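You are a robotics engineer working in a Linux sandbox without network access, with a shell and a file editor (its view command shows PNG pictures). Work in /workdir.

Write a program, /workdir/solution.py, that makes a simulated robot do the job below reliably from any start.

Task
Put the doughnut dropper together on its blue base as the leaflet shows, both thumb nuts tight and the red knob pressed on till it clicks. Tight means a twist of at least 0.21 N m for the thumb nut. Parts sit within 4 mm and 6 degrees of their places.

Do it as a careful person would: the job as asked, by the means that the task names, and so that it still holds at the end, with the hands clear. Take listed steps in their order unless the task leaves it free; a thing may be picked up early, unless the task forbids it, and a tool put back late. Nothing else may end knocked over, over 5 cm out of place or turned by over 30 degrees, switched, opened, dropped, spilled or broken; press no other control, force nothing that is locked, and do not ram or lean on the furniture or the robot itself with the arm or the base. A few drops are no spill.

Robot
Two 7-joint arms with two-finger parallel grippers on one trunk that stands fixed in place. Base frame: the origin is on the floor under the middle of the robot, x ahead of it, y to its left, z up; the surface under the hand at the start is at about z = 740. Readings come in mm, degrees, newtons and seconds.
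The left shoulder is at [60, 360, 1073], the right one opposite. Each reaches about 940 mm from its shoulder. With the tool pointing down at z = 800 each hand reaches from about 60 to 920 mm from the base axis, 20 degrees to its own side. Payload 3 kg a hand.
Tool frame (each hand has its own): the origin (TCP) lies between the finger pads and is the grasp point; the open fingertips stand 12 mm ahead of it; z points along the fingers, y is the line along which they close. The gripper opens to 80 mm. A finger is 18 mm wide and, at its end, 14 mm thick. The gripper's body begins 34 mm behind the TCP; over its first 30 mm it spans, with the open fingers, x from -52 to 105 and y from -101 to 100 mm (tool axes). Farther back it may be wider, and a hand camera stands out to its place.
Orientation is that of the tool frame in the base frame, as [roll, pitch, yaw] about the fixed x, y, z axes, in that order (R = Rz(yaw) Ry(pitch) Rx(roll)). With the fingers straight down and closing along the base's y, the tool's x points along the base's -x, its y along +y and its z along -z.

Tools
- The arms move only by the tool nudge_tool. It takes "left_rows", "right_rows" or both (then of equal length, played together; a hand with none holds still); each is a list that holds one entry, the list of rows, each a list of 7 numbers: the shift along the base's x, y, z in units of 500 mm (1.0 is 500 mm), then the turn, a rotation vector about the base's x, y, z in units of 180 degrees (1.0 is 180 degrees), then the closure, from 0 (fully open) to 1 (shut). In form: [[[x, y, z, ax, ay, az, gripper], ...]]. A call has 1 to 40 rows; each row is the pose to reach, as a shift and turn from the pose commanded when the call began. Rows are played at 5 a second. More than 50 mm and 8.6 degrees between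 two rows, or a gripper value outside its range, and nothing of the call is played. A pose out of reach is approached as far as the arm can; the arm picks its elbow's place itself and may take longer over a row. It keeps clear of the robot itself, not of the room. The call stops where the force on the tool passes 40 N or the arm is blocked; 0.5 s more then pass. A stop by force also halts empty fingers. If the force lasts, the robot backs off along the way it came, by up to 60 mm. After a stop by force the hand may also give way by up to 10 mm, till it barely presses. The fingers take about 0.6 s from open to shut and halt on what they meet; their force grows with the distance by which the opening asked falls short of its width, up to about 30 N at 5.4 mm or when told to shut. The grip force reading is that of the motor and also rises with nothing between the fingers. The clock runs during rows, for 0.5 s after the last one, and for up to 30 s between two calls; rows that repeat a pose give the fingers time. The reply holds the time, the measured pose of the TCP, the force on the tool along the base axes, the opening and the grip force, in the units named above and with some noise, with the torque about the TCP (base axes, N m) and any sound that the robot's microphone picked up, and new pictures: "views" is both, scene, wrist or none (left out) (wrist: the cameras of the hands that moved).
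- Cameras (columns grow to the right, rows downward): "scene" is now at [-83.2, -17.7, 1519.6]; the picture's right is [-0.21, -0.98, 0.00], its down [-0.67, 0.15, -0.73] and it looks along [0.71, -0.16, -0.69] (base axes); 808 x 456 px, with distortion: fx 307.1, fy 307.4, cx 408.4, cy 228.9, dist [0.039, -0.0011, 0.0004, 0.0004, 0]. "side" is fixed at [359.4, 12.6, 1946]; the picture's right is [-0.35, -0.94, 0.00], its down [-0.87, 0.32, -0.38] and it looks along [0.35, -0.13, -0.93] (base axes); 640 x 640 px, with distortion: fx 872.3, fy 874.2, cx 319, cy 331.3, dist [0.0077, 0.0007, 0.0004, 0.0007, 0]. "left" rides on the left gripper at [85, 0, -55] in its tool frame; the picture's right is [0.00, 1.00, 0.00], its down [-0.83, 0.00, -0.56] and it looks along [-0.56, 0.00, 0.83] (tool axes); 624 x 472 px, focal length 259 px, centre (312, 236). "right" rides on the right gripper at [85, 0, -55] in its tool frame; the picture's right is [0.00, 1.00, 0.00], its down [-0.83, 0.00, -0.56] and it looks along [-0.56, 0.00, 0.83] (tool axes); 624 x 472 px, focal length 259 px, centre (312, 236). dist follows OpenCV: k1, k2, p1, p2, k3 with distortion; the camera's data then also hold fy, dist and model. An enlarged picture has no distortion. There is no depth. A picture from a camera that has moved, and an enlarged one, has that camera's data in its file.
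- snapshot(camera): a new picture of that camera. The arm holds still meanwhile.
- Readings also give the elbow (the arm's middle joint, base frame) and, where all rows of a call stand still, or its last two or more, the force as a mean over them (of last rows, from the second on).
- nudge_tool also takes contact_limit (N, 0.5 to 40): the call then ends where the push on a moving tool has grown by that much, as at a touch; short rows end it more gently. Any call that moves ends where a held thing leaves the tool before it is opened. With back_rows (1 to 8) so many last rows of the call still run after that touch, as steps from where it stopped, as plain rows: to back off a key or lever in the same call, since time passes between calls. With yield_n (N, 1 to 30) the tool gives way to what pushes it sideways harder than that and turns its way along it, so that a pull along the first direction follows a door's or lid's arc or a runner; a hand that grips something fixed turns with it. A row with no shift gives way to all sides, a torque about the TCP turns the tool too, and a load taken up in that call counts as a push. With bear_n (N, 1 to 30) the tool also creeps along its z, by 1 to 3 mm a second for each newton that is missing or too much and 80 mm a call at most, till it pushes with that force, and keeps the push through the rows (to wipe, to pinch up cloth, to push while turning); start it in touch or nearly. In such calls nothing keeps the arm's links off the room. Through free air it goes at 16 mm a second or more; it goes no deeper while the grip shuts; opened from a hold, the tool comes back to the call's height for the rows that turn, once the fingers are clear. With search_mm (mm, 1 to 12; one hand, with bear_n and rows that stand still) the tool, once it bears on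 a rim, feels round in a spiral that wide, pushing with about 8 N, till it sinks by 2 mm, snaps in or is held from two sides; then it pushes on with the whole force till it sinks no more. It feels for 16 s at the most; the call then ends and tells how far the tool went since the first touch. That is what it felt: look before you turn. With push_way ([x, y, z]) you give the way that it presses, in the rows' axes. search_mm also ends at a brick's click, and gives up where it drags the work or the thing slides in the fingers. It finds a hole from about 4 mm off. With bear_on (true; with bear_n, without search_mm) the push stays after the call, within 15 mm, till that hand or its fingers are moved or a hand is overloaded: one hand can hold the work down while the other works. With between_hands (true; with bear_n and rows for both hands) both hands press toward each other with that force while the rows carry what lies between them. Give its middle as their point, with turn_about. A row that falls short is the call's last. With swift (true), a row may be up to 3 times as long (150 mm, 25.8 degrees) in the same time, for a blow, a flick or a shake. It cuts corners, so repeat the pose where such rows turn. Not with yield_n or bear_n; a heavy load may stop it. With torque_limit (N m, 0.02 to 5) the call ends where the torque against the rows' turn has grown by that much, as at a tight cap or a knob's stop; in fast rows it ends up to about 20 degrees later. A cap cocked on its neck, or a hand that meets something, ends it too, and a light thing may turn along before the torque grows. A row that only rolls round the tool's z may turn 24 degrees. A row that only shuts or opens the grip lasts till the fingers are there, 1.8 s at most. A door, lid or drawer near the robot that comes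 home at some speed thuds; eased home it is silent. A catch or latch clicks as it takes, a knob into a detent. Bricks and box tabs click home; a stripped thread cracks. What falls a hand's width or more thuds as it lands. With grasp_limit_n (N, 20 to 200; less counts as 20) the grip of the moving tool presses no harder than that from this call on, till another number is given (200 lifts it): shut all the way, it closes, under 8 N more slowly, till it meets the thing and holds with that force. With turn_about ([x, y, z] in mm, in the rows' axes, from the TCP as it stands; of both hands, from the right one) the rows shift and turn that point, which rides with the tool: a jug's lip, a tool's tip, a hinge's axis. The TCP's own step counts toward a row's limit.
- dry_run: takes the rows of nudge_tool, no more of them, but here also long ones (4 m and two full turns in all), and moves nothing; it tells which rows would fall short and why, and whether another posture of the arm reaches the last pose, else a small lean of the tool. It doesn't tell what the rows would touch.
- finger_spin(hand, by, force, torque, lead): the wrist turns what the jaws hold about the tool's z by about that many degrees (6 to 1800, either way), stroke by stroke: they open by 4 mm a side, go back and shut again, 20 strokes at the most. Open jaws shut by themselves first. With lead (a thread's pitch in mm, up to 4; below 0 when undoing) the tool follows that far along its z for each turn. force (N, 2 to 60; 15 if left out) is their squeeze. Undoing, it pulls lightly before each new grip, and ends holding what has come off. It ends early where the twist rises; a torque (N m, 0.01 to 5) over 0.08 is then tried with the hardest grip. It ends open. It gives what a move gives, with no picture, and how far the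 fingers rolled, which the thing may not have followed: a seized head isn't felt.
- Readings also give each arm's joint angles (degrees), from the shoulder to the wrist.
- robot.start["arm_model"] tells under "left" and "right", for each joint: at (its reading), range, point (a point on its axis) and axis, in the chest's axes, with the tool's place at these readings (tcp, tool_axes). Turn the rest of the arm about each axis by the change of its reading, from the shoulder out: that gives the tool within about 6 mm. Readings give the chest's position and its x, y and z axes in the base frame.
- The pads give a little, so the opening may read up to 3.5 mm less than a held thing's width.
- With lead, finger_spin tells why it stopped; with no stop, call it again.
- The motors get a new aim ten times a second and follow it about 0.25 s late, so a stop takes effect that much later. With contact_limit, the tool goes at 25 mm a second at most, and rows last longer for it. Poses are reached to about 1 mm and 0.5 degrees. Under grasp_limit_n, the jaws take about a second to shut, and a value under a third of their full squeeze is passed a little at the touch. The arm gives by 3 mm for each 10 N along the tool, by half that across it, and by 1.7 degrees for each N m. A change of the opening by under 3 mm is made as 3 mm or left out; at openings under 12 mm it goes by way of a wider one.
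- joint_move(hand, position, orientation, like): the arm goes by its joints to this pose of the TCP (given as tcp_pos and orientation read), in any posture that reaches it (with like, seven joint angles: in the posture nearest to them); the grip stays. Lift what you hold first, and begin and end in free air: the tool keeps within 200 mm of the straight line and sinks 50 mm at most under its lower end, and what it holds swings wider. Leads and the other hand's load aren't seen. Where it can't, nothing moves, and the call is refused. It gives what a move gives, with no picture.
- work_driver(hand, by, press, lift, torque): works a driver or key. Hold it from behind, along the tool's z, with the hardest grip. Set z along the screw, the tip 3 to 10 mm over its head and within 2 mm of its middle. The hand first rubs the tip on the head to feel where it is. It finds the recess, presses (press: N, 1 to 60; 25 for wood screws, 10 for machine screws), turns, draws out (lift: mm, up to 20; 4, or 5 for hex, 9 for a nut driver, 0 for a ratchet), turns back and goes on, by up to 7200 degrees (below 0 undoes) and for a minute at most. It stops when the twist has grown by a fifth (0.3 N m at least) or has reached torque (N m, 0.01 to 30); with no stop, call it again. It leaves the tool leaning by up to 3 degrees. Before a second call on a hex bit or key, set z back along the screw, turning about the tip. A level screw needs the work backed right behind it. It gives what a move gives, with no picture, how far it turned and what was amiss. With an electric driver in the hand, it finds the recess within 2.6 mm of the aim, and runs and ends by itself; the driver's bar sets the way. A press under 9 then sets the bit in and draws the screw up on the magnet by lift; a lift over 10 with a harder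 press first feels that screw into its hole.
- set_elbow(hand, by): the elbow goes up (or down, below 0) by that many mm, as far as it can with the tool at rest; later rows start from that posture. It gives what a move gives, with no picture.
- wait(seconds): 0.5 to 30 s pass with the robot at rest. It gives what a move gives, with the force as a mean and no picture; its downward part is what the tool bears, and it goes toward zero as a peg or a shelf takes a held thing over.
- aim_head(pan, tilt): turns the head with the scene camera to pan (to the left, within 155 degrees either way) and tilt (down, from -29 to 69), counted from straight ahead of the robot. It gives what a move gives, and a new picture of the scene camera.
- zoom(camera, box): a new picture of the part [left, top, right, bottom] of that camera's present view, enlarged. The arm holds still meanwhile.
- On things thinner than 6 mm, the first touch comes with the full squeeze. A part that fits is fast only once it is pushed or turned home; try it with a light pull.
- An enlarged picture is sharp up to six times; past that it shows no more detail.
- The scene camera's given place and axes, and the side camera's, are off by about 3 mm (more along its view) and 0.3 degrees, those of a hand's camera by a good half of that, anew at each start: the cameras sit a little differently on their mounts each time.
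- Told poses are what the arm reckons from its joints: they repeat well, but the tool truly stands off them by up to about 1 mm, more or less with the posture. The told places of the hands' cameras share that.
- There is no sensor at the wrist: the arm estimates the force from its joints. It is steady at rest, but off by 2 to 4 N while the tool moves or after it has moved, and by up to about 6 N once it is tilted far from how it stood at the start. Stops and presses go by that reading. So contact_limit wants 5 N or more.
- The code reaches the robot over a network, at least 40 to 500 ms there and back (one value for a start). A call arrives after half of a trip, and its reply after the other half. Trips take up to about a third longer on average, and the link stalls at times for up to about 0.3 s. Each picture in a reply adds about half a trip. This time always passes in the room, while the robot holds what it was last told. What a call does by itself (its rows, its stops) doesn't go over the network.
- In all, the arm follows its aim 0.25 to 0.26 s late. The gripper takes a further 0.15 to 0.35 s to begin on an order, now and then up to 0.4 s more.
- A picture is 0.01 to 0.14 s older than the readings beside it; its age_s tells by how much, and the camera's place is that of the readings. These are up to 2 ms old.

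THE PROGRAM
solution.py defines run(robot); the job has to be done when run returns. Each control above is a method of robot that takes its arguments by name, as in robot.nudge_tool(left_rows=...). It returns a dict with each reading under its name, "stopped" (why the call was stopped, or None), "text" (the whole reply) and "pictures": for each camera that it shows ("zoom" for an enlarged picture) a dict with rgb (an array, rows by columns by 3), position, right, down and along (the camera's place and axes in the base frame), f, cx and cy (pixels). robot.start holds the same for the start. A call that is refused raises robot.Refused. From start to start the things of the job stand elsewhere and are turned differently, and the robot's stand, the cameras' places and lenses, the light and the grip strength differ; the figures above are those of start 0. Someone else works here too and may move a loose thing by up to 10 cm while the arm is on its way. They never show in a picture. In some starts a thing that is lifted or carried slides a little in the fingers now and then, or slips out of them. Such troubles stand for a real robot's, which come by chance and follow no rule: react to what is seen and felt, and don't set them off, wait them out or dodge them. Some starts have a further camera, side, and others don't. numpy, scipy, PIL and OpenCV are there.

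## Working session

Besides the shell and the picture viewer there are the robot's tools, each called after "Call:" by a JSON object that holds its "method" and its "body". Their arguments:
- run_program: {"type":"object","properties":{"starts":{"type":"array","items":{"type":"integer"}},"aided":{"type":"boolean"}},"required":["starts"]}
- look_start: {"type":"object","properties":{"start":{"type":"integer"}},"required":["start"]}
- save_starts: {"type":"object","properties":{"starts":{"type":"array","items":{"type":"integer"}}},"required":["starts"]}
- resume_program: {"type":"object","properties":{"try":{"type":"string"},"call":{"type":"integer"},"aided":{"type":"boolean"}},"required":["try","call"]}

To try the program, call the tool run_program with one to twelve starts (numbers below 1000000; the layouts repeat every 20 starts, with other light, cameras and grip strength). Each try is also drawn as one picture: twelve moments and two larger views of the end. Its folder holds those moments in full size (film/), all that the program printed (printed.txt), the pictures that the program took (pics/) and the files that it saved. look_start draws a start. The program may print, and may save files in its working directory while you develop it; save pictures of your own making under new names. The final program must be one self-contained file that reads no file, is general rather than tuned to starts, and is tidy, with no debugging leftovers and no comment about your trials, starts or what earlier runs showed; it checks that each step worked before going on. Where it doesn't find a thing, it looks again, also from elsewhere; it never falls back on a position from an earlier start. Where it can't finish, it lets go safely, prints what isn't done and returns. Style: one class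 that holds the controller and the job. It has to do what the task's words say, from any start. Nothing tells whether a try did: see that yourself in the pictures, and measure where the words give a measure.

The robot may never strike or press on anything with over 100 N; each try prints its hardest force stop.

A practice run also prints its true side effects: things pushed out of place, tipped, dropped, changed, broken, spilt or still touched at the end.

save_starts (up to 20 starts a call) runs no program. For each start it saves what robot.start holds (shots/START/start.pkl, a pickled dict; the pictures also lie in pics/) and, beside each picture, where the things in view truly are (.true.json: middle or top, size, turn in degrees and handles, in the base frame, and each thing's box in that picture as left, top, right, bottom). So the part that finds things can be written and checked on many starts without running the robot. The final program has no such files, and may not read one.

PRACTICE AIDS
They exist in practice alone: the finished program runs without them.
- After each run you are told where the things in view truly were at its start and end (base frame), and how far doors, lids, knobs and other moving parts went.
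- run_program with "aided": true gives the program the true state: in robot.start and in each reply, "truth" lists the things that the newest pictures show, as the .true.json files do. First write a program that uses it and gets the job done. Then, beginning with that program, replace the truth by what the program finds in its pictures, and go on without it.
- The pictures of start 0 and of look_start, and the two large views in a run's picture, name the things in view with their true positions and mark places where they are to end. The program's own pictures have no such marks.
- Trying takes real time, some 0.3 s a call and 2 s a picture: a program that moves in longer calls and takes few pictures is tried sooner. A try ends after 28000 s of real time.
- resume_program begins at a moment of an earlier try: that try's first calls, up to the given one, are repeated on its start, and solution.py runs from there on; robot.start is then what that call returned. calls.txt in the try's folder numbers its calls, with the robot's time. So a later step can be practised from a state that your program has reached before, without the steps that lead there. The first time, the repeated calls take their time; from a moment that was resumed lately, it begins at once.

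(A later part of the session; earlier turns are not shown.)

```bash
cd /workdir && sed -n 278,490p src/e_job.py
```

```text
        for _ in range(2):
            hand = self.stand_to_see(item, hands, distance, views)
            if hand:
                views.append(self.picture_of(hand, item, margin))
                hands = [hand]
        return views

    # ---- finding things

    def note(self, part, pose):
        part.pose = pose
        self.lost, self.loose = without(self.lost, part), without(self.loose, part) + [part]

    def lose(self, part):
        """Counts a part as lost; it keeps its last pose as a hint."""
        self.lost, self.loose = without(self.lost, part) + [part], without(self.loose, part)

    def floor(self, places):
        """The places, each at the height of the table, the board or the base's plate under it."""
        places = np.c_[places[:, :2], np.full(len(places), float(self.table))]
        for item, half, top in ((self.board, (160, 360), 0), (self.base, (55, 105), PLATE_TOP)):
            inside = (abs(carry(np.linalg.inv(item.pose), places)[:, :2]) < half).all(1)
            places[inside, 2] = item.pose[2, 3] + top
        return places

    def fallen(self, part, pose):
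        """Where a part comes to when it falls straight down from a pose."""
        return shift(z=min(lift_needed(self.terrain(part), carry(pose, part.shape.dots), 1), 0)) @ pose

    def beyond_known(self, view, *but):
        """The view without the edges of the things whose places are known."""
        return explain(view, [self.board, *self.scene(*but)], self.scene(*but))

    def refind(self, item, view, span, rise=1.0):
        """The pose of a thing that has slid by up to span mm, or None if it isn't to be seen there."""
        step, others = max(1.0, 1.5 * pixel_size(view, middle_of(item))), self.scene(item)
        spin = 0 if item.shape.is_round and tilt(item.pose) < 5 else 6
        shifts = lattice(spread(span, step), spread(span, step), [0])
        poses = track(item, [view], others, shifts, step, spread(spin, 2)[:, None] * UP)
        pose, support = best_fit(item, poses[:2], [view], others, [5, 5, rise, 0, 0, spin], reach=1.5 * step)
        return pose if support > SEEN else None

    def measure(self, item, views, span, step, turns, freedom):
        """The pose of a thing that lies within span mm and one of the turns, or None if the views don't show it.

        Of poses that fit alike, the one that accounts for more edges wins: a nut's hub tells which way up it is."""
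        if not views:
            return None
        others = self.scene(item)
        poses = track(item, views, [], lattice(*[spread(span, step)] * 3), step, turns)
        overturned = [pose for pose in poses[6:] if pose[:3, 2] @ poses[0][:3, 2] < -0.9]
        fits = [fit(moved(item, pose), views, others, freedom, reach=1.5 * step) for pose in poses[:6] + overturned[:3]]
        pose = ranked((support ** 2 * sum(len(outline(moved(item, pose), view, count=4000)[0]) for view in views), pose)
                      for pose, support in fits)[0]
        pose = fit(moved(item, pose), views, others, freedom)[0]
        supports = [fit(moved(item, pose), [view], others, [0.7] * 3 + [0] * 3)[1] for view in views]
        return pose if np.mean(supports) > 1.15 * SEEN else None

    def find_base(self):
        """Finds the base from the head, which turns to other sides if it must. Returns the view that shows it."""
        places = lattice(np.arange(350, 1050, 5.0), np.arange(-650, 650, 5.0), [self.table + BOARD_THICKNESS])
        pan, slope = self.readings["head pan, tilt"]
        for aim in (None, (0, 45), (pan - 35, slope), (pan + 35, slope)):
            if aim:
                self.cameras["scene"] = self.call("aim_head", pan=aim[0], tilt=aim[1])["pictures"]["scene"]
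            view = self.picture("scene", box_around(places, 0))
            poses = search(self.base, view, places, 5, resting_poses(BASE, [0]))
            pose, support = best_fit(self.base, poses[:4], [view], [], [5, 5, 1, 0, 0, 4], reach=5)
            if support > SEEN:
                self.base.pose = pose
                return view
        raise RuntimeError("the blue base is nowhere to be seen")

    def measure_base(self):
        """Measures the base, height and all, with a hand."""
        views = self.views_of(self.base, 230, 30)
        pose = self.measure(self.base, views, 25, 2.5, spread(3, 1.5)[:, None] * UP, [5, 5, 5, 0, 0, 3])
        if pose is None:
            raise RuntimeError("the hand doesn't see the base where the head did")
        self.base.pose = pose

    def board_view(self):
        for hand in HANDS:
            self.park(hand)
        return self.picture("scene", box_around(carry(self.board.pose, BOARD.skin), 50))

    def sighting(self, part, view, places, tilts):
        """The likeliest pose of a part that rests at one of the places, and its support.

        places(step) gives them at a spacing."""
        step = float(np.clip(part.shape.radius / 12, 3, 5))
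        places, poses = places(step), resting_poses(part.shape, tilts)
        if part.shape is BRIDGE:
            poses += [shift(z=REST_HEIGHT) @ pose for pose in poses]
        poses = search(part, view, places[in_picture(view, places)], step, poses)
        spin = 0 if part.shape.is_round and not any(tilts) else 4
        return best_fit(part, poses[:6], [view], self.scene(), [5, 5, 1, 0, 0, spin], reach=3)

    def find_kit(self):
        """Finds the base, the board and the parts that stand on it, and sets the head's view right by the base."""
        for hand in HANDS:
            self.park(hand)
        view = self.find_base()
        places = self.base.pose[:3, 3] + lattice(spread(200, 7), spread(250, 7), [0])
        poses = search(self.board, view, places, 7, [turn(z=angle) for angle in spread(45, 1.5)])
        pose, support = best_fit(self.board, poses[:3], [view], [self.base], [5, 5, 1, 0, 0, 4], reach=8)
        if support < SEEN:
            raise RuntimeError("the board can't be made out")
        self.board.pose = pose
        view = self.beyond_known(self.board_view())
        for part in sorted(self.lost, key=lambda part: -part.shape.radius):
            pose, support = self.sighting(part, view, self.places_on_board, [0])
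            if support > SEEN:
                self.note(part, pose)
                holders = [thing(part.shape.holder, pose)] if part.shape.holder else []
                self.holders += holders
                view = explain(view, [part, *holders], self.scene())
        seen = self.base.pose
        self.measure_base()
        error = (seen - self.base.pose)[:3, 3]
        for item in [self.board, *self.scene(self.base)]:
            item.pose = shift(*-error) @ item.pose
        self.head_error += error
        self.board.pose[2, 3] = self.base.pose[2, 3]
        self.table = self.base.pose[2, 3] - BOARD_THICKNESS

    def places_on_board(self, step):
        return self.floor(carry(self.board.pose, lattice(spread(180, step), spread(380, step), [0])))

    def places_around(self, spot, step):
        """Places near a spot: on the floor, and again on top of whatever stands there."""
        places = self.floor(spot + lattice(spread(170, step), spread(170, step), [0]))
        rises = lift_needed(self.terrain(), places[:, None], 2)
        return np.vstack([places, (places + rises[:, None] * UP)[rises > 8]])

    def leads(self, part):
        """Poses near which a lost part may be: under its last place, and wherever something like it is seen."""
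        spots = list(carry(self.board.pose, lattice([-140, 140], [-320, 0, 320], [0])))
        if part.pose is not None:
            last = middle_of(part)
            spots = sorted([self.floor(last[None])[0], *spots], key=lambda spot: length((spot - last)[:2]))
            step = LEAFLET[len(self.base.riders)]
            in_line = step.shape is part.shape and length((self.seat_pose(step)[:3, 3] - last)[:2]) < 15
            yield from [self.seat_pose(step)] * int(in_line) + [self.fallen(part, part.pose)]
        for spot, by_hand in [(spot, way) for group in (spots[:1], spots[1:]) for way in (0, 1) for spot in group]:
            patch = thing(PATCH, shift(*spot))
            for hand in () if by_hand else HANDS:
                self.park(hand)
            camera = self.stand_to_see(patch, HANDS, 340) if by_hand else "scene"
            if camera:
                view = self.beyond_known(self.picture_of(camera, patch, 40 + part.shape.radius))
                pose, support = self.sighting(part, view, partial(self.places_around, spot), part.shape.tilts)
                if support > SEEN / 2:
                    yield pose

    def inspect(self, part, lead):
        """Tells from a close look whether a part lies near a pose, however it is turned, and notes where."""
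        shape, hint = part.shape, part.pose
        self.note(part, lead)
        views = [self.beyond_known(view, part) for view in self.views_of(part, 150 + shape.radius, 30)]
        step = float(np.clip(shape.radius / 12, 2, 5))
        angle = np.degrees(2.2 * step / shape.radius)
        if shape.is_round:
            turns = lattice(spread(180, angle), spread(180, angle), [0])
            turns = turns[length(turns) < (95 if shape.reversible else 181)]
        else:
            turns = lattice(*[spread(32, angle)] * 3)
        pose = self.measure(part, views, 20 + step, step, turns @ lead[:3, :3].T, [5, 5, 5, 8, 8, 8])
        part.pose = hint if pose is None else pose
        if pose is None:
            self.lose(part)
        return pose is not None

    def survey(self):
        """Looks over the board, and searches for whatever isn't where it was."""
        view = self.board_view()
        if self.refind(self.base, view, 4) is None:
            self.find_base()
            self.measure_base()
        for part in self.loose:
            if self.refind(part, view, 5) is None:
                self.lose(part)
        self.find_lost()

    def find_lost(self):
        for part in self.lost:
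            if not any(self.inspect(part, lead) for lead in self.leads(part)):
                print(f"The {part.shape.name} is nowhere to be seen.")

    def follow_base(self, hand):
        """Measures the base and what is built on it again, from where the hand is."""
        self.base.pose[2, 3] = self.board.pose[2, 3]
        pose = self.refind(self.base, self.picture_of(hand, self.base, 15), 10, rise=0.3)
        if pose is None:
            raise RuntimeError("the base isn't where it was")
        self.base.pose = pose

    def refit(self, hand, part, others, play):
        """The pose of a part on the base that may be off by play mm along each axis, or None if it isn't seen there."""
        view = self.picture_of(hand, part, 12)
        shifts = lattice(*[spread(span, 1) for span in play])
        poses = track(part, [view], others, shifts, 1, spread(0 if part.shape.is_round else 24, 2)[:, None] * UP)
        pose, support = best_fit(part, poses[:3], [view], others, [*np.divide(play, 3), 1, 1, 2])
        return pose if support > SEEN else None

    def follow_rider(self, hand, rider, play=(5, 5, 0.9)):
        """Measures a mounted part again; tells whether it is seen."""
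        others = [thing(BASE, self.base.pose, without(self.base.riders, rider)), *self.scene(self.base)]
        pose = self.refit(hand, moved(rider, self.base.pose @ rider.pose), others, play)
        if pose is not None:
            rider.pose = np.linalg.inv(self.base.pose) @ pose
        return pose is not None
```

```bash
cd /workdir && sed -n 490,672p src/e_job.py
```

```text
    def follow_held(self):
        """Looks how the part now sits between the fingers, and tells by how many degrees it has turned there."""
        hand, part = self.held.hand, self.held.part
        tool = self.tool(hand)
        part.pose = tool @ self.held.pose
        axes, pivot, fits = tool[:3, :3], tool[:3, 3], []
        for swing, step, margin in ((16, 1, 12), (100, 2, 2 * part.shape.radius)):
            view = self.picture_of(hand, part, margin)
            del view.blockers[1:]
            shifts = lattice(spread(10 * step, step), spread(2, step), spread(10 * step, step)) @ axes.T
            angles = lattice(spread(swing, 2 * step), spread(0 if part.shape.is_round else 24, 3 * step))
            turns = [turn_between(np.eye(4), turn(*pitch * axes[:, 1]) @ turn(*spin * part.pose[:3, 2]))
                     for pitch, spin in angles]
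            poses = track(part, [view], self.scene(), shifts, step, turns, pivot)
            fits.append(best_fit(part, poses[:4], [view], self.scene(), [3, 0.7, 3, 2, 4, 2],
                                 reach=2.5 * step, axes=axes, pivot=pivot))
            if fits[0][1] > 1.35 * SEEN:
                break
        pose, support = max(fits, key=lambda result: result[1])
        if support < SEEN:
            raise RuntimeError("it can't be made out between the fingers")
        self.held.pose = np.linalg.inv(tool) @ pose
        return length(turn_between(part.pose, pose))

    # ---- choosing grips

    def room_for(self, tools, tips, own, terrain, slack):
        """How far each tool pose is best lifted, by slack mm at the most, and what its lack of room costs.

        tips holds the points of each pose's fingers, and own is the height map of the part that they grip."""
        body, tips = (np.stack([carry(tools, points), carry(tools @ BACK, points)]) for points in (BODY.skin, tips))

        def lift(body_margin, tip_margin, tip_gap):
            return np.maximum(lift_needed(terrain, body, body_margin) + body_margin - 2,
                              lift_needed(terrain, tips, tip_margin) + tip_gap).max(0)

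        roomy, tight, bare = lift(12, 6, 0.5), lift(5, 2, 0.5), lift(3, 0, -1.2)
        lifts = np.where(tight < slack, np.maximum(tight, 0), 0)
        costs = 0.7 * (roomy > lifts) + 4 * (tight > lifts) + (lifts > 0) * (1.5 + lifts / 12)
        costs[(bare > lifts) | self.overreach(body).any((0, 2))] = np.inf
        costs[np.maximum(lift_needed(own, body[1], 2), lift_needed(own, tips[1], 2)) >= 0] = np.inf
        return lifts, costs

    def arm_costs(self, hand, tools, rises, terrain):
        """How awkward it is for an arm to reach each of the tool poses and to rise from there."""
        low, high = (posture(self.arms[hand], poses) for poses in (tools, raised(tools, rises)))
        blocked = (lift_needed(terrain, low.line, 55) > -55) | self.overreach(low.line, 55).any(1)
        return np.where(blocked | (np.maximum(low.short, high.short) > 1), np.inf, np.maximum(low.strain, high.strain))

    def ways(self, shape, pose, terrain, grips, rise=45, slack=0):
        """For each hand (rows) and grip, the least awkward way of holding a part at a pose and rising from there.

        The part may be turned by its symmetries, and held up to slack mm higher. Gives costs, lifts and its poses."""
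        size = len(HANDS), len(grips)
        best = Record(costs=np.full(size, np.inf), lifts=np.zeros(size), poses=np.zeros((*size, 4, 4)))
        level = pose[:3, :3].T @ UP
        if shape.is_round and abs(level[2]) < 0.999:
            pose = pose @ turn(z=np.degrees(np.arctan2(level[1], level[0])))
        parts = pose @ shape.symmetries
        tools = parts @ np.array([grip.pose for grip in grips])[:, None]
        above = lift_needed(terrain, carry(tools, BODY_CORNERS), 0) < slack
        which, spin = np.nonzero(above & (tilt(tools @ DOWN) < 76))
        if not len(which):
            return best
        tools, tips = tools[which, spin], np.array([fingers(grip.opening).skin for grip in grips])[which]
        lifts, costs = self.room_for(tools, tips, height_map([thing(shape, pose)], None, 0), terrain, slack)
        costs += (tilt(tools @ DOWN) / 30) ** 2
        for failed in self.failed_grips:
            alike = (tools[:, :3, 2] @ failed[:3, 2] > 0.95) & (tools[:, :3, 0] @ failed[:3, 0] > 0.9)
            costs += 4 * (alike & (length((tools - failed)[:, :3, 3]) < 20))
        tools, which, spin, lifts, costs = (values[costs < np.inf] for values in (tools, which, spin, lifts, costs))
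        for row, hand in enumerate(HANDS if len(costs) else ()):
            totals = costs + self.arm_costs(hand, raised(tools, lifts), np.maximum(rise - lifts, 0), terrain)
            for k in np.argsort(-totals):
                best.costs[row, which[k]], best.lifts[row, which[k]] = totals[k], lifts[k]
                best.poses[row, which[k]] = raised(parts[spin[k]], lifts[k])
        return best

    def seat_pose(self, step):
        pose = self.base.pose @ shift(0, step.y, step.height)
        if step.host:
            host = self.rider(step.host)
            pose[:2, 3] = carry(self.base.pose @ host.pose, UP * host.shape.skin[:, 2].max())[:2]
        return pose

    def sits(self, part, step):
        """Whether a part's pose is that of its seat."""
        seats = self.seat_pose(step) @ part.shape.symmetries
        gap = middle_of(part) - carry(seats[0], part.shape.middle)
        axes = [2] if part.shape.is_round else [1, 2]
        agreement = (seats[:, :3, axes] * part.pose[:3, axes]).sum(1).min(1).max()
        return length(gap[:2]) < 3.3 and abs(gap[2]) < 3.5 and agreement > np.cos(np.radians(3.5))

    def rider(self, shape):
        return next(rider for rider in self.base.riders if rider.shape is shape)

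    def free_spots(self, part, count):
        """Roomy places on the board, or on the table just before it, that are near to both arms."""
        bare = height_map([], self.board, self.table)[0]
        taken = cv2.dilate((self.terrain(part)[0] > bare).astype(np.uint8), np.ones((5, 5), np.uint8))
        room = cv2.distanceTransform(1 - taken, cv2.DIST_L2, 3)
        width = part.shape.radius
        local = np.vstack([lattice(spread(150 - width, 15), spread(330 - width, 15), [0]),
                           lattice([-200 - width], spread(300, 15), [0])])
        places = carry(self.board.pose, local)
        far = np.max([length((places - arm.points[0])[:, :2]) for arm in self.arms.values()], 0)
        spare = room[map_cells(places)] - width
        merit = np.minimum(spare, 110) - 0.4 * np.maximum(far - 700, 0) - 25 * (local[:, 0] < -160)
        merit[spare < 20] = -np.inf
        spots = []
        while len(spots) < count and merit.max() > -np.inf:
            spots.append(places[merit.argmax()])
            merit[length(places - spots[-1]) < 90] = -np.inf
        return self.floor(np.array(spots).reshape(-1, 3))

    def ways_into(self, step, terrain, grips):
        return self.ways(step.shape, self.seat_pose(step), terrain, grips, step.entry - step.height + HOVER, step.slack)

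    def stages(self, part, step):
        """Ways for a part to rest on free spots, the best first, each with the cost of going on to its seat."""
        shape, terrain = part.shape, self.terrain(part)
        tilts = [angle for angle in shape.tilts if angle < 100 or not step]
        rests = resting_poses(shape, tilts, 0.8 * max(shape.radius, 30))
        poses = [shift(*spot) @ rest for spot in self.free_spots(part, 3) for rest in rests]
        values = np.array([tilt(pose) / 30 for pose in poses])
        if step and poses:
            ways = [self.ways(shape, pose, terrain, shape.grips, slack=LET_FALL) for pose in poses]
            puts = np.array([way.costs for way in ways])
            takes = np.where([way.lifts > 0 for way in ways], np.inf, puts + [grip.cost for grip in shape.grips])
            onward = SEAT_WEIGHT * self.ways_into(step, terrain, shape.grips).costs
            for _ in range(3):
                values = (takes + onward).min((1, 2)) + STAGE_COST
                onward = np.minimum(onward, (puts + values[:, None, None]).min(0))
        return [(values[k], poses[k]) for k in np.argsort(values)]

    def plan(self, part, step):
        """Chooses the hand and the grip that bring a part to its seat, or else to a better place to take it from.

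        A part that is held keeps its hand and grip. Without a step it is only to be put down."""
        shape, terrain = part.shape, self.terrain(part)
        if self.held:
            grips = [Record(pose=np.linalg.inv(self.held.pose), opening=self.held.opening)]
            takes = np.array([[0 if self.holding(hand) else np.inf] for hand in HANDS])
            starts = np.tile(part.pose, (len(HANDS), 1, 1, 1))
        else:
            ways = self.ways(shape, part.pose, terrain, shape.grips)
            usable = np.flatnonzero(ways.costs.min(0) < np.inf)
            if not len(usable):
                raise RuntimeError("no hand can get at it")
            grips, starts = [shape.grips[k] for k in usable], ways.poses[:, usable]
            takes = ways.costs[:, usable] + [grip.cost for grip in grips]

        def choice(ways, weight, value, final):
            totals = takes + weight * ways.costs + value
            index = np.unravel_index(totals.argmin(), totals.shape)
            return Record(cost=totals[index], hand=HANDS[index[0]], grip=grips[index[1]],
                          start=starts[index], end=ways.poses[index], lift=ways.lifts[index], final=final)

        best = choice(self.ways_into(step, terrain, grips), SEAT_WEIGHT, 0, True) if step else Record(cost=np.inf)
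        if best.cost > takes.min() + 2 * STAGE_COST:
            key = id(part), id(step)
            self.routes[key] = self.routes.get(key) or self.stages(part, step)
            for value, pose in self.routes[key]:
                if takes.min() + value < best.cost:
                    option = choice(self.ways(shape, pose, terrain, grips, slack=LET_FALL), 1, value, False)
                    best = min(best, option, key=lambda entry: entry.cost)
        if best.cost == np.inf:
            raise RuntimeError("no hand can bring it on from where it is")
        return best

    # ---- handling

    def take(self, part, step):
        """Looks at a part from close by and picks it up."""
        plan = self.plan(part, step)
        for _ in range(3):
            hand = plan.hand
            self.stand_over(hand, plan.start @ plan.grip.pose)
            pose = self.refind(part, self.picture_of(hand, part, 22), 16)
            if pose is None:
                self.lose(part)
                raise RuntimeError("it isn't where it was")
```

```bash
cd /workdir && cat src/c_vision.py src/d_arm.py
```

```text
# --------------------------------------------------------------------------------------- vision
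# A view is a picture with its camera's pose (x right, y down, z along the view) and the things
# that moved with the camera and block a part of it: the fingers and what they hold.

def camera_pose(picture):
    pose = shift(*picture["position"])
    pose[:3, :3] = np.transpose([picture["right"], picture["down"], picture["along"]])
    return pose


def make_view(picture, camera, blockers=()):
    rgb = picture["rgb"].astype(np.float32)
    tone = cv2.GaussianBlur(np.sqrt(255 * rgb), (0, 0), 0.8)
    dx, dy = (cv2.Sobel(tone, cv2.CV_32F, *order) / 8 for order in ((1, 0), (0, 1)))
    tensor = [(a * b).sum(2) for a, b in ((dx, dx), (dx, dy), (dy, dy))]
    grain = max(0.6, float(np.sqrt(np.median(tensor[0] + tensor[2]))))
    return Record(rgb=rgb, tone=tone, tensor=tensor, grain=grain, maps={}, unexplained=np.ones_like(tensor[0]),
                  camera=camera, blockers=list(blockers), f=picture["f"],
                  centre=np.array([picture["cx"], picture["cy"]]), size=np.array(rgb.shape[1::-1]))


def in_camera(view, points):
    return (points - view.camera[:3, 3]) @ view.camera[:3, :3]


def project(view, points):
    local = in_camera(view, points)
    return view.f * local[..., :2] / np.maximum(local[..., 2:], 1) + view.centre


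def pixel_size(view, point):
    return max(in_camera(view, point)[2], 30) / view.f


def sample(image, pixels):
    return cv2.remap(image, (pixels - 0.5).astype(np.float32), None, cv2.INTER_LINEAR, borderMode=cv2.BORDER_REPLICATE)


def in_picture(view, points, margin=-4):
    pixels = project(view, points)
    return ((pixels > -margin) & (pixels < view.size + margin)).all(-1)


def hidden(points, eye, items):
    """Which of the points the things hide from the eye."""
    result = np.zeros(len(points), bool)
    ranges = length(eye - points)
    rays = (eye - points) / ranges[:, None]
    for item in pieces(items):
        offset = middle_of(item) - points
        nearest = (offset * rays).sum(1)
        chord = np.sqrt(np.maximum(item.shape.radius ** 2 - length(offset) ** 2 + nearest ** 2, 0))
        start, end = np.maximum(nearest - chord, 0.8), np.minimum(nearest + chord, ranges)
        index = np.flatnonzero((end > start) & ~result)
        if len(index):
            steps = np.linspace(start[index], end[index], int(np.clip(item.shape.radius, 10, 90)), axis=1)
            inverse = np.linalg.inv(item.pose)
            starts, ways = carry(inverse, points[index]), rays[index] @ inverse[:3, :3].T
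            probes = starts[:, None] + steps[..., None] * ways[:, None]
            for solid in item.shape.solids:
                result[index] |= (solid.depth(probes) > 0.3).any(1)
    return result


def outline(item, view, others=(), count=400, margin=-4):
    """Points in the room on those edges of the thing that the view should show, and the edges' directions."""
    eye = view.camera[:3, 3]
    gap = 2 * pixel_size(view, middle_of(item))
    points, ways = [], []
    for piece in pieces([item]):
        for solid in piece.shape.solids:
            line, way = (np.vstack(column) for column in zip(*solid.edges(carry(np.linalg.inv(piece.pose), eye), gap)))
            keep = in_picture(view, carry(piece.pose, line), margin)
            for other in piece.shape.solids:
                if other is not solid:
                    keep &= other.depth(line) < -0.4
            points.append(carry(piece.pose, line[keep]))
            ways.append(way[keep] @ piece.pose[:3, :3].T)
    stride = 1 + sum(map(len, points)) // count
    points, ways = np.vstack(points)[::stride], np.vstack(ways)[::stride]
    keep = ~hidden(points, eye, [item, *others])
    return points[keep], ways[keep]


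def image_normals(view, points, ways):
    tangents = project(view, points + 0.1 * ways) - project(view, points)
    return tangents[:, ::-1] * [-1, 1] / (length(tangents)[:, None] + 1e-9)


def edge_maps(view, slack):
    """For eight directions, one map under the other: is there a sharp edge within slack pixels?"""
    slack = int(np.clip(round(slack), 0, 12))
    if slack not in view.maps:
        xx, xy, yy = view.tensor
        strength = [np.sqrt(np.maximum(xx * np.cos(a) ** 2 + xy * np.sin(2 * a) + yy * np.sin(a) ** 2, 0))
                    for a in np.arange(8, dtype=np.float32) * np.float32(np.pi / 8)]
        disc = cv2.getStructuringElement(cv2.MORPH_ELLIPSE, (2 * slack + 1,) * 2)
        maps = []
        for k in range(8):
            edge = np.maximum(strength[k] - 1.5 * strength[k - 4] - view.grain, 0) / (strength[k] + 3 * view.grain)
            edge = cv2.GaussianBlur(cv2.dilate(edge * view.unexplained, disc), (0, 0), 0.3 + slack / 3)
            maps.append(edge - 0.6 * cv2.blur(edge, (8 * slack + 15,) * 2))
        view.maps[slack] = np.vstack(maps).astype(np.float32)
    return view.maps[slack]


def colour_map(view, colour):
    """How well each pixel has the colour, from 0 to 1."""
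    if colour not in view.maps:
        red, green, blue = np.moveaxis(np.log(cv2.GaussianBlur(view.rgb, (0, 0), 1.2) + 6), 2, 0)
        likeness = {"blue": (blue - red) / 0.2,
                    "red": (red - green - 0.55) / 0.25,
                    "gold": np.minimum(green - blue - 0.55, 0.75 - red + green) / 0.2,
                    "black": (np.median(red) - red - 0.6) / 0.4,
                    "wood": (red - blue - 0.4) / 0.15,
                    "pale": np.minimum(0.62 - red + blue, 0.2 + red - blue) / 0.2}[colour]
        view.maps[colour] = np.clip(likeness, 0, 1).astype(np.float32)
    return view.maps[colour]


def look_up(image, view, points, shifts, layers=0):
    """The image's values at the points after each of the shifts, and which of them lie in the picture."""
    local, steps = np.float32(in_camera(view, points).T), np.float32(shifts @ view.camera[:3, :3]).T
    x, y, z = (step[:, None] + place for step, place in zip(steps, local))
    scale = np.float32(view.f) / np.maximum(z, 1)
    (left, top), (width, height) = np.float32(view.centre - 0.5), view.size.tolist()
    x, y = x * scale + left, y * scale + top
    inside = (x > 1) & (x < width - 2) & (y > 1) & (y < height - 2)
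    return cv2.remap(image, x, y + np.float32(layers * height), cv2.INTER_LINEAR) * inside, inside.sum(1)


def colour_share(item, view, shifts):
    """How much of the thing has its own colour after each of the shifts."""
    values, counts = look_up(colour_map(view, item.shape.colour), view, carry(item.pose, item.shape.dots[:40]), shifts)
    return values.sum(1) / np.maximum(counts, 20)


def match(item, view, shifts, step, others=()):
    """How well the thing's outline lies on edges after each of the shifts, which are step apart."""
    pixel = pixel_size(view, middle_of(item))
    points, ways = outline(item, view, others, count=180, margin=abs(shifts).max() / pixel)
    if len(points) < 10:
        return np.zeros(len(shifts))
    normals = image_normals(view, points, ways)
    directions = np.round(np.arctan2(normals[:, 1], normals[:, 0]) * 8 / np.pi) % 8
    values, counts = look_up(edge_maps(view, 0.5 * step / pixel), view, points, shifts, directions)
    return values.sum(1) / np.maximum(counts, 0.6 * counts.max() + 1)


def edge_offsets(view, pixels, normals, reach):
    """How far along its normal the edge near each pixel lies, and how clear it is, from 0 to 1."""
    steps = spread(reach + 1.5, 0.5)
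    line = pixels[:, None] + normals[:, None] * steps[:, None]
    sideways = normals[:, None, ::-1] * [-1.5, 1.5]
    profile = sum(sample(view.tone, line + k * sideways) for k in (-1, 0, 1)) / 3
    slope = length(profile[:, 2:] - profile[:, :-2])
    before, here, after = slope[:, :-2], slope[:, 1:-1], slope[:, 2:]
    clarity = np.clip((here / view.grain - 1.5) / 3, 0, 1) * (here >= before) * (here >= after)
    clarity = clarity * sample(view.unexplained, line[:, 2:-2])
    steps = steps[2:-2]
    best = np.arange(len(pixels)), np.argmax(clarity * np.sqrt(here) * np.exp(-1.5 * (steps / reach) ** 2), 1)
    bend = np.minimum(before[best] - 2 * here[best] + after[best], -1e-6)
    return steps[best[1]] + np.clip(0.25 * (before[best] - after[best]) / bend, -0.5, 0.5), clarity[best]


def fit(item, views, others, freedom, reach=1.5, axes=np.eye(3), pivot=None):
    """Moves the thing's outline onto the edges of the views, which lie up to reach mm from it.

    freedom tells how far it may plausibly shift along the axes and turn about them at the pivot.
    Returns the pose and its support: the share of the visible outline that lies on an edge then."""
    pivot = middle_of(item) if pivot is None else pivot
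    change, pose = np.zeros(6), item.pose
    for share in (1, 0.6, 0.35, 0.2, 0):
        seen, hits = [], []
        for view in views:
            points, ways = outline(moved(item, pose), view, [*others, *view.blockers])
            if len(points) >= 12:
                pixels, normals = project(view, points), image_normals(view, points, ways)
                pixel = pixel_size(view, points.mean(0))
                near = max(1.0, 0.5 / pixel)
                span = max(2 * near, share * reach / pixel)
                offsets, clarity = edge_offsets(view, pixels, normals, span)
                targets = pixels + normals * offsets[:, None]
                seen.append((view, carry(np.linalg.inv(pose), points), targets, normals, clarity, span / 3))
                hits.extend(clarity * (abs(offsets) < near))
        if not seen:
            return item.pose, 0.0
        for _ in range(4 if share else 0):
            matrix = np.diag(1 / np.maximum(freedom, 1e-3) ** 2)
            pull = -matrix @ change
            for view, own_points, targets, normals, clarity, scale in seen:
                points = carry(pose, own_points)
                local = in_camera(view, points)
                misses = ((targets - project(view, points)) * normals).sum(1)
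                slopes = np.c_[normals, -(normals * local[:, :2]).sum(1) / local[:, 2]] * view.f / local[:, 2:]
                slopes = slopes @ view.camera[:3, :3].T
                rows = np.c_[slopes @ axes, np.radians(np.cross(points - pivot, slopes)) @ axes]
                weights = clarity / (scale ** 2 + misses ** 2) / 10
                matrix = matrix + rows.T @ (rows * weights[:, None])
                pull = pull + rows.T @ (weights * misses)
            change = change + np.linalg.solve(matrix, pull)
            pose = shift(*axes @ change[:3]) @ turned(item.pose, axes @ change[3:], pivot)
    in_the_open = sum(len(outline(moved(item, pose), view, view.blockers)[0]) for view in views)
    return pose, float(sum(hits) / max(len(hits), in_the_open / 2))


def best_fit(item, poses, views, others, freedom, **options):
    """The best of the fits that begin at each of the poses."""
    fits = [fit(moved(item, pose), views, others, freedom, **options) for pose in poses]
    return max(fits, key=lambda result: result[1], default=(item.pose, 0.0))


def ranked(scored):
    return [entry for _, entry in sorted(scored, key=lambda pair: -pair[0])]


def track(item, views, others, shifts, step, turns=((0, 0, 0),), pivot=None):
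    """Poses near that of a thing, the likeliest first: each of the turns with its best shift."""
    pivot, turns = middle_of(item) if pivot is None else pivot, np.array(turns, float)
    shift_costs, turn_costs = (0.03 * length(changes) / (length(changes).max() + 1) for changes in (shifts, turns))
    found = []
    for vector, cost in zip(turns, turn_costs):
        trial = moved(item, turned(item.pose, vector, pivot))
        scores = np.mean([match(trial, view, shifts, step, [*others, *view.blockers]) for view in views], 0)
        scores -= shift_costs
        found.append((scores.max() - cost, shift(*shifts[scores.argmax()]) @ trial.pose))
    return ranked(found)


def explain(view, items, others):
    """The view without the edges that these things account for."""
    unexplained = view.unexplained.copy()
    for item in items:
        rest = without(others, item)
        pose, support = fit(item, [view], rest, [1.5] * 3 + [0.3] * 3, reach=3)
        points = outline(moved(item, pose) if support > 0.3 else item, view, [*rest, *view.blockers], count=4000)[0]
        width = int(2.5 + 0.6 / pixel_size(view, middle_of(item)))
        for pixel in project(view, points).astype(int).tolist():
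            cv2.circle(unexplained, pixel, width, 0, -1)
    return Record(**{**vars(view), "maps": {}, "unexplained": unexplained})


def resting_poses(shape, tilts, gap=8):
    """The ways in which a part rests on a level surface at these tilts, with its middle over the origin.

    From one heading to the next, its ends move by about gap mm."""
    poses = []
    for angle in tilts:
        lying = turn(y=angle) @ shift(*-shape.middle)
        lying = shift(z=-carry(lying, shape.skin)[:, 2].min()) @ lying
        arc = 360 if angle % 180 and not shape.reversible else 180
        count = 1 if shape.is_round and not angle % 180 else int(np.radians(arc) * max(shape.radius, 30) / gap) + 1
        poses += [turn(z=heading) @ lying for heading in (np.arange(count) - count // 2) * arc / count]
    return poses


def search(item, view, places, step, poses):
    """The likeliest poses of a thing that rests in one of the given ways at one of the places."""
    if not len(places):
        return []
    found = []
    tile = 0.2 * length(places.mean(0) - view.camera[:3, 3])
    tiles = np.unique(np.floor(places[:, :2] / tile), axis=0, return_inverse=True)[1].ravel()
    for index in range(tiles.max() + 1):
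        centre = places[tiles == index].mean(0)
        shifts = places[tiles == index] - centre
        for pose in poses:
            trial = moved(item, shift(*centre) @ pose)
            colours = colour_share(trial, view, shifts)
            likely = np.flatnonzero(colours > 0.15)
            if len(likely):
                scores = match(trial, view, shifts[likely], step) + 0.15 * np.minimum(colours[likely], 0.7)
                found.append((scores.max(), shift(*shifts[likely[scores.argmax()]]) @ trial.pose))
    return ranked(found)


# ------------------------------------------------------------------------------------------ arm

SWIVEL = -15   # the third joint's angle at work, which keeps the elbow in and off walls beside the robot


def arm_model(start, hand):
    """An arm's joints in the room's frame."""
    told = start["arm_model"][hand]
    chest = shift(*start["chest position"])
    chest[:3, :3] = np.transpose(start["chest axes"])
    tool = shift(*told["tcp"])
    tool[:3, :3] = Rotation.from_matrix(np.transpose(told["tool_axes"])).as_matrix()
    axes = np.array(told["axis"]) @ chest[:3, :3].T
    return Record(at=np.array(told["at"]), limits=np.array(told["range"]), points=carry(chest, told["point"]),
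                  axes=axes / length(axes)[:, None], tool=chest @ tool)


def forward(arm, joints):
    """The tool's poses, and the joints' points and axes, for rows of joint angles."""
    frames = np.tile(np.eye(4), (len(joints), 1, 1))
    points, axes = [], []
    for point, axis, angles in zip(arm.points, arm.axes, np.radians(joints - arm.at).T[..., None, None]):
        points.append(carry(frames, point))
        axes.append(frames[:, :3, :3] @ axis)
        hinge = np.zeros((4, 4))
        hinge[:3] = np.cross(axis, np.vstack([np.eye(3), -point])).T
        frames = frames @ (np.eye(4) + np.sin(angles) * hinge + (1 - np.cos(angles)) * (hinge @ hinge))
    return frames @ arm.tool, np.stack(points, 1), np.stack(axes, 1)


def posture(arm, goals, swivel=SWIVEL):
    """Elbow-up postures for tool poses: the joint angles, how far each falls short, how awkward it is,
    and points along the middle of the arm."""
    low, high = arm.limits[:, 0] + 14.0, arm.limits[:, 1] - 14.0
    low[2:6], high[2], high[4] = (swivel, 42, -115, 15), swivel, 115
    reach = goals[:, :3, 3] - arm.points[0]
    bearing = np.degrees(np.arctan2(reach[:, 1], reach[:, 0]))
    joints = np.tile([0, 30, 0, 90, 0, 60, 0.0], (len(goals), 1))
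    joints[:, 0] = bearing
    joints[:, 6] = bearing - np.degrees(np.arctan2(goals[:, 1, 1], goals[:, 0, 1])) + 90
    joints[:, [0, 6]] *= np.sign(arm.axes[0, 2])
    middle = (low[6] + high[6]) / 2
    step = np.zeros_like(joints)
    for _ in range(25):
        joints = joints + np.degrees(step * np.minimum(1, 0.4 / (abs(step).max(1, keepdims=True) + 1e-9)))
        joints[:, 6] = (joints[:, 6] - middle + 180) % 360 + middle - 180
        joints[:, :6] = np.clip(joints[:, :6], low[:6], high[:6])
        tools, points, axes = forward(arm, joints)
        twist = Rotation.from_matrix(goals[:, :3, :3] @ tools[:, :3, :3].transpose(0, 2, 1)).as_rotvec()
        error = np.c_[goals[:, :3, 3] - tools[:, :3, 3], 400 * twist]
        slopes = np.concatenate([np.cross(axes, tools[:, None, :3, 3] - points), 400 * axes], 2)
        urge = (slopes @ error[..., None])[..., 0]
        slopes[:, :6][(((joints <= low) & (urge <= 0)) | ((joints >= high) & (urge >= 0)))[:, :6]] = 0
        step = np.linalg.solve(slopes @ slopes.transpose(0, 2, 1) + 200 * np.eye(7), slopes @ error[..., None])[..., 0]
    spare = np.minimum(joints - low, high - joints)[:, 3:]
    strain = (np.maximum(1 - spare / 25, 0) ** 2).sum(1) + abs(joints[:, 6] - middle / 2) / 600
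    strain[spare[:, 3] < 0] = np.inf
    wrist, elbow = points[:, 4], points[:, 3]
    line = [carry(goals, (0, 0, -back)) for back in (140, 180, 220)] + list(np.linspace(wrist, elbow, 8))
    return Record(joints=joints, short=length(error), strain=strain, line=np.stack(line, 1))


def within_reach(arm, goals):
    """The poses, each drawn toward the shoulder as far as it needs to be reached."""
    goals = goals.copy()
    for _ in range(4):
        short = posture(arm, goals).short
        if short.max() < 1:
            break
        inward = (arm.points[0] - goals[:, :3, 3]) * [1, 1, 0]
        goals[:, :3, 3] += inward * (np.where(short < 1, 0, 1.2 * short + 1) / length(inward))[:, None]
    return goals


# ------------------------------------------------------------------------------------ clearance

MAP_CORNER, MAP_SIZE = np.array([200, -800]), np.array([1000, 1600])


def height_map(items, board, table):
    """The highest point over each square millimetre."""
    top = np.full(MAP_SIZE, table, np.float32)
    if board is not None:
        corners = carry(board.pose, box_around(board.shape.skin, 0))[:, :2] - MAP_CORNER
        cv2.fillConvexPoly(top, cv2.convexHull(corners[:, ::-1].astype(np.int32)), float(board.pose[2, 3]))
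    for item in pieces(items):
        points = carry(item.pose, item.shape.skin)
        np.maximum.at(top, map_cells(points), points[:, 2].astype(np.float32))
    return {0: top}


def map_cells(points):
    cells = np.clip(points[..., :2] - MAP_CORNER, 0, MAP_SIZE - 1).astype(int)
    return cells[..., 0], cells[..., 1]


def lift_needed(terrain, points, margin):
    """How far each set of points must rise to be above everything within margin mm of it sideways."""
    if margin not in terrain:
        form = cv2.MORPH_ELLIPSE if margin < 15 else cv2.MORPH_RECT
        terrain[margin] = cv2.dilate(terrain[0], cv2.getStructuringElement(form, (2 * margin + 1,) * 2))
    return (terrain[margin][map_cells(points)] - points[..., 2]).max(-1)
```

```bash
cd /workdir && cat devrun.py dev_solution.py inject_solution.py off.py; cat dig.sh lg.sh; cat tmp/t4.py; cp tmp/solution_v26_ok.py solution.py; ls runs | tail -20
```

```text
"""dev wrapper: logs calls, fits, truth; saves states for resuming; can inject drops"""
import sys,time,pickle,traceback,os,json,re
import numpy as np, cv2
import prog
from prog import *
np.set_printoptions(precision=1,suppress=True,linewidth=200)
TN={'base':'dropper base','drip pan':'drip pan','spacer tube':'spacer tube','bridge plate':'bridge plate','thumb nut':'thumb nut','forming sleeve':'forming sleeve','batter hopper':'batter hopper','plunger':'dropper plunger','knob':'plunger knob'}
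SH={s.name:s for s in (BOARD,BASE,PAN,SPACER,BRIDGE,NUT,SLEEVE,HOPPER,PLUNGER,KNOB)}
def drawn(view,things,others=(),col=(0,255,0),text=None,im=None):
    if im is None: im=np.ascontiguousarray(view.rgb[...,::-1].astype(np.uint8))
    for t in things:
        P,_=outline(t,view,[o for o in list(others)+list(view.blockers) if o is not t])
        for u in project(view,P): cv2.circle(im,tuple(np.round((u-.5)*16).astype(int)),13,col,-1,cv2.LINE_AA,4)
    if text: cv2.putText(im,text,(4,14),0,.5,(0,255,255))
    return im
def dump_thing(t): return (getattr(t.shape,'name',None) or next(('H'+k for k,s in SH.items() if s.holder is t.shape),None),t.pose,[dump_thing(r) for r in t.riders],{k:v for k,v in vars(t).items() if k not in('shape','pose','riders')})
def load_thing(d):
    t=thing(SH[d[0]] if d[0] in SH else SH[d[0][1:]].holder,d[1],[load_thing(r) for r in d[2]]); vars(t).update(d[3]); return t
LISTS=('loose','holders','lost')
def dump_state(a):
    d={}
    for k,v in vars(a).items():
        if k in('robot','held','routes') or callable(v): continue
        if k in('board','base'): d[k]=dump_thing(v)
        elif k in LISTS: d[k]=[dump_thing(t) for t in v]
        elif k=='readings': d[k]={x:y for x,y in v.items() if x not in('pictures','truth')}
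        else: d[k]=v
    return d
def load_state(a,d):
    a.lost=[]
    for k,v in d.items():
        setattr(a,k,load_thing(v) if k in('board','base') else [load_thing(t) for t in v] if k in LISTS else v)
    a.lost+=[p for p in a.loose if p.pose is None]; a.loose=[p for p in a.loose if p.pose is not None]
    a.held=None
def run(robot,resume=None,action=None,drops=(),skip=None,upto=None,omit=()):
    """drops: dicts step (index), at (mm of carrying), optional tilt (deg), up"""
    f=open('out.txt','w',buffering=1); os.makedirs('dbg',exist_ok=True)
    S=Record(n=0,truth={},prev={},depth=0,t0=time.time(),a=None,views=0,quiet=False,stack=[],drops=[dict(d) for d in drops],task=0,path=0)
    def log(*x): print(f'[{S.n}]'+' '*S.depth,*x,file=f)
    class Proxy:
        start=robot.start; Refused=robot.Refused
        def __getattr__(s,name):
            def g(inject=True,**k):
                h='left' if 'left_rows' in k or k.get('hand')=='left' else 'right'
                a=S.a
                if not a.held: S.path=0
                if inject and name=='nudge_tool' and a.holding(h) and ('bring' in S.stack or 'take' in S.stack or 'insert' in S.stack) and 'mount' in S.stack:
                    rows=k[h+'_rows'][0]; cum=S.path+np.cumsum(length(np.diff(np.r_[[[0,0,0]],np.array(rows)[:,:3]*500],axis=0))); S.path=cum[-1]
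                    d=next((d for d in S.drops if d['step']==len(a.base.riders)),None)
                    if d and cum[-1]>d['at']:
                        S.drops.remove(d); n=int(np.argmax(cum>d['at'])); op=1-min(80,a.opening(h)+16)/80
                        log('INJECT drop',d)
                        if d.get('tilt'):
                            a.readings.update(g(False,**{h+'_rows':[rows[:n+1]]}))
                            t=a.tool(h); v=t[:3,1]*d['tilt']; m=int(abs(d['tilt'])/8)+1; up=d.get('up',40)
                            rr=[[0,0,up/500*i/m,*(v*i/m/180),rows[0][6]] for i in range(1,m+1)]
                            g(False,**{h+'_rows':[rr+[rr[-1]]+[rr[-1][:6]+[op]]*4]})
                        else:
                            rows=rows[:n+3]; rows=rows+[rows[-1]]*5
                            g(False,**{h+'_rows':[(rows[:n]+[r[:6]+[op] for r in rows[n:n+5]])[:40]]})
                        return g(False,**{h+'_rows':[[[0,0,0.02,0,0,0,op],[0,0,0.04,0,0,0,op]]+[[0,0,0.05,0,0,0,1]]*4]})
                S.n+=1; r=getattr(robot,name)(**k)
                extra=[x for x in r['text'].split('\n') if not x.startswith(('left_','right_','clock','chest','head pan','right joints allow','left joints allow'))]
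                if name not in('zoom','snapshot') and h+'_tcp_pos' in r:
                    ex=' | '.join(extra).replace('the force on the tool changed by as much as was asked','TOUCH').replace("; the commanded pose now lies on the row's line, as far along as the tool got",'')
                    log('   .',name[:11],h[0],len(k[h+'_rows'][0]) if h+'_rows' in k else '',{x:y for x,y in k.items() if 'rows' not in x and x not in('hand','position','orientation','like')} or '','t',r['clock'],np.array(r[h+'_tcp_pos']),'o',r[h+'_opening'],'F',r[h+'_force'],'q',np.round(r[h+'_joint angles']).astype(int),'elb',np.round(r[h+'_elbow']).astype(int),ex)
                if r.get('truth'):
                    T={}
                    for t in r['truth']: T.setdefault(t['name'],[]).append(t)
                    S.truth=T
                    for n,ts in T.items():
                        for t in ts:
                            old=S.prev.get(n,[])
                            if old and len(old)>=len(ts) and min(np.linalg.norm(np.subtract(t['centre'],o['centre'])) for o in old)>3 and not(S.a.held and TN[S.a.held.part.shape.name]==n): log('   TRUTH moved',n,t['centre'],'yaw',t['yaw'],'tilt',t['tilt'])
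                        if len(ts)>=len(S.prev.get(n,[])): S.prev[n]=ts
                return r
            return g
    ofit=prog.fit; oview=prog.make_view; obest=prog.best_fit
    def mview(p,c,b=()):
        v=oview(p,c,b); v.n=S.n; v.ims=[]
        pickle.dump(dict(rgb=cv2.imencode('.png',p['rgb'])[1],f=p['f'],cx=p['cx'],cy=p['cy'],camera=c,truth=S.truth,state={k:x for k,x in dump_state(S.a).items() if k not in('cameras','arms')},held=S.a.held and (S.a.held.hand,S.a.held.part.shape.name,S.a.held.pose),blockers=[x.pose for x in b],stack=list(S.stack)),open(f'dbg/{S.n:03d}.pkl','wb'))
        cv2.imwrite(f'dbg/{S.n:03d}.jpg',p['rgb'][...,::-1])
        return v
    def report(item,views,others,pose,sup):
        name=getattr(item.shape,'name','pads'); m=carry(pose,item.shape.middle) if pose is not None else np.zeros(3)
        ts=S.truth.get(TN.get(name),[]); e=''
        if ts:
            t=min(ts,key=lambda t:np.linalg.norm(m-t['centre'])); e=f"err {m-t['centre']} ttilt {t['tilt']}"
        if pose is None: return log('   fit',name,'none')
        log('   fit',name,[v.n for v in views],'sup',round(sup,2),m,'tilt',round(float(tilt(pose)),1),'d',m-middle_of(item) if item.pose is not None else '',e)
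        for v in views:
            im=drawn(v,[moved(item,pose)],others,(0,255,0) if sup>SEEN else (0,0,255),None if v.ims else f'{v.n} {name} {round(sup,2)}',v.ims[0] if v.ims else None); v.ims[:]=[im]; cv2.imwrite(f'dbg/{v.n:03d}.jpg',im)
    def lfit(item,views,others,*a,**k):
        pose,sup=ofit(item,views,others,*a,**k)
        if sys._getframe(1).f_code.co_name in('line_up','measure'): report(item,views,others,pose,sup)
        return pose,sup
    def lbest(item,poses,views,others,*a,**k):
        pose,sup=obest(item,poses,views,others,*a,**k)
        if sys._getframe(1).f_code.co_name!='measure': report(item,views,others,pose,sup)
        return pose,sup
    prog.fit=lfit; prog.make_view=mview; prog.best_fit=lbest
    if resume:
        d=pickle.load(open(resume,'rb')); Proxy.start=dict(pickle.load(open('/workdir/shots/0/start.pkl','rb'))); S.n=d.pop('n'); skip=d.pop('task',skip) if skip is None else skip; d.pop('task',0)
    class Dev(Assembler):
        def tasks(self): return [(n,(lambda:None) if any(o in n for o in omit) else t) for n,t in list(Assembler.tasks(self))[skip:upto]]
    def wrap(name):
        o=getattr(Assembler,name)
        def g(a,*x,**k):
            if name=='persist': S.task+=1
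            if name in('persist','survey','mount') and not a.held: pickle.dump(dict(dump_state(a),n=S.n,task=(skip or 0)+S.task-1),open(f'dbg/state{S.n:03d}.st','wb'))
            if name not in('persist',): log(name,*[getattr(getattr(y,'shape',None),'name','') if not isinstance(y,str) else y for y in x[:1]],f'(real {time.time()-S.t0:.0f}s)')
            S.depth+=1; S.stack.append(name)
            before=a.held and a.held.pose
            try: r=o(a,*x,**k)
            except RuntimeError as e:
                if not hasattr(e,'seen'): e.seen=1; log('TROUBLE',e)
                raise
            finally: S.depth-=1; S.stack.pop()
            if name=='plan':
                t0,t1=r.start@r.grip.pose,r.end@r.grip.pose; ang=lambda t:(round(float(np.degrees(np.arctan2(t[1,1],t[0,1])))-90),round(float(tilt(t@DOWN)*np.sign(t[2,0]+1e-3))))
                log('  ->',r.hand,'final' if r.final else f'STAGE tilt {tilt(r.end):.0f}','cost',round(r.cost,2),'w',getattr(r.grip,'width',''),'lift',round(r.lift),'yaw/lean',ang(t0),ang(t1),t0[:3,3],t1[:3,3])
            if name=='follow_held' and (r>3 or length((a.held.pose-before)[:3,3])>2.5): log('  -> held change',(a.held.pose-before)[:3,3],turn_between(before,a.held.pose))
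            if name=='calibrate': log('  ->',np.round((a.mounts[x[0]]-CAMERA_MOUNT)[:3,3],2).tolist())
            if name=='inspect': log('  -> inspect',r)
            if name=='approach': log('  -> rider',x[0].pose[:3,3])
            return r
        setattr(Dev,name,g)
    for n in 'persist calibrate survey measure_base mount plan take bring insert set_down tighten follow_held press prepare free_hands inspect straighten approach make_way shove'.split():
        if hasattr(Assembler,n): wrap(n)
    a=S.a=Dev(Proxy())
    if resume: load_state(a,d)
    try:
        if action: action(a,log)
        else: a.run()
        log('END real',round(time.time()-S.t0))
    except Exception: log('CRASH',traceback.format_exc()); print('CRASH')
    finally: prog.fit=ofit; prog.make_view=oview; prog.best_fit=obest
def start_number(): return int(re.search(r'start(\d+)',os.getcwd())[1])
import sys; sys.path.insert(0,'/workdir')
import devrun
def run(robot): devrun.run(robot)
import sys; sys.path.insert(0,'/workdir')
import numpy as np, devrun
TOTAL=[480,400,330,440,400,270,380,520,600,620]
def run(robot):
    n=devrun.start_number(); rng=np.random.default_rng(n)
    steps=sorted(rng.choice(10,4,replace=False))
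    drops=[dict(step=int(k),at=int(rng.uniform(25,TOTAL[k]+30))) for k in steps]
    for d in drops:
        if rng.uniform()<0.2 and d['at']<TOTAL[d['step']]-120: d.update(tilt=int(rng.choice([-30,-20,20,30])),up=30)
    devrun.run(robot,drops=drops,omit=['tighten'],upto=[2,3,4,5,6,8,10,11,12,13][steps[-1]])
"""offline helpers"""
import pickle,time,sys,glob
import numpy as np, cv2
import prog, devrun
from prog import *
from devrun import drawn,load_state,load_thing,SH,TN
from mont import mont
class Fake:
    start=pickle.load(open('/workdir/shots/0/start.pkl','rb'))
    class Refused(Exception): pass
def ld(run,n):
    d=pickle.load(open(glob.glob(f'/workdir/runs/{run}*/dbg/{n:03d}.pkl')[0],'rb'))
    a=Assembler(Fake()); load_state(a,d['state'])
    v=make_view(dict(rgb=cv2.imdecode(d['rgb'],1),f=d['f'],cx=d['cx'],cy=d['cy']),d['camera'])
    v.truth=d['truth']; v.a=a; v.d=d; v.hand=None
    for h in HANDS:
        if d['blockers'] and np.allclose(d['blockers'][0],a.tool(h)): v.blockers=[thing(fingers(a.opening(h)),a.tool(h))]; v.hand=h
    return v
def show(ims,cols=2,w=None,out='/workdir/tmp/a.png'): mont(ims,out,cols,w)
# usage: dig.sh RUN  -> digest
for d in /workdir/runs/$1*/; do echo "== $(basename $d)"; grep -E "INJECT|TRUTH moved|TROUBLE|STAGE|make_way|shove|-> inspect|END|CRASH" $d/out.txt | sed -E 's/ +/ /g; s/\[ /[/g; s/yaw\/lean.*//; s/ yaw -?[0-9.]+//; s/\.0([],])/\1/g; s/TRUTH moved/T/; s/INJECT drop/INJ/' | awk '{k=$0; sub(/^\[[0-9]+\] /,"",k); if(k!=p) print; p=k}' | cut -c1-110; done
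# usage: lg.sh run [from [to]] [all]
f=$(ls -d /workdir/runs/$1*/ | head -1)out.txt
awk -v a=${2:-0} -v b=${3:-99999} '{n=substr($1,2)+0; if($1!~/^\[/ || (n>=a&&n<=b)) print}' $f | if [ -z "$4" ]; then grep -vE "^\[[0-9]+\] +\. ((nudge_tool|joint_move) .*\] $)|^\[[0-9]+\] +(plan|follow_held|take|insert|bring|approach) "; else cat; fi | sed -E 's/ elb \[[^]]*\]//; s/ +/ /g; s/\[ /[/g' | cut -c1-200
import sys; sys.path.insert(0,'/workdir')
from off import *
for n in (348,359):
    v=ld('029_start116',n); a=v.a; part=a.lost[0]; T=v.truth['dropper plunger'][0]; print(T['centre'],T['tilt'])
    spot=a.floor(middle_of(part)[None])[0]; w=a.beyond_known(v)
    for tilts,gap in (([0,93],8),([20,35,50,65,80],14)):
        t=time.time(); step=5; places=a.places_around(spot,step)
        poses=search(part,w,places[in_picture(w,places)],step,resting_poses(PLUNGER,tilts,gap)); t1=time.time()-t
        for p in poses[:6]:
            q,s=fit(moved(part,p),[w],a.scene(),[5,5,1,4,4,4],reach=5); print('  ',np.round(carry(q,PLUNGER.middle)-T['centre']),round(float(tilt(q))),round(s,2))
        print(n,tilts,round(t1))
026_start218
026_start219
026_start222
026_start229
027_start214
027_start215
027_start219
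027_start222
028_start222
029_start108
029_start109
029_start110
029_start111
029_start112
029_start113
029_start114
029_start115
029_start116
029_start117
030_start116
```

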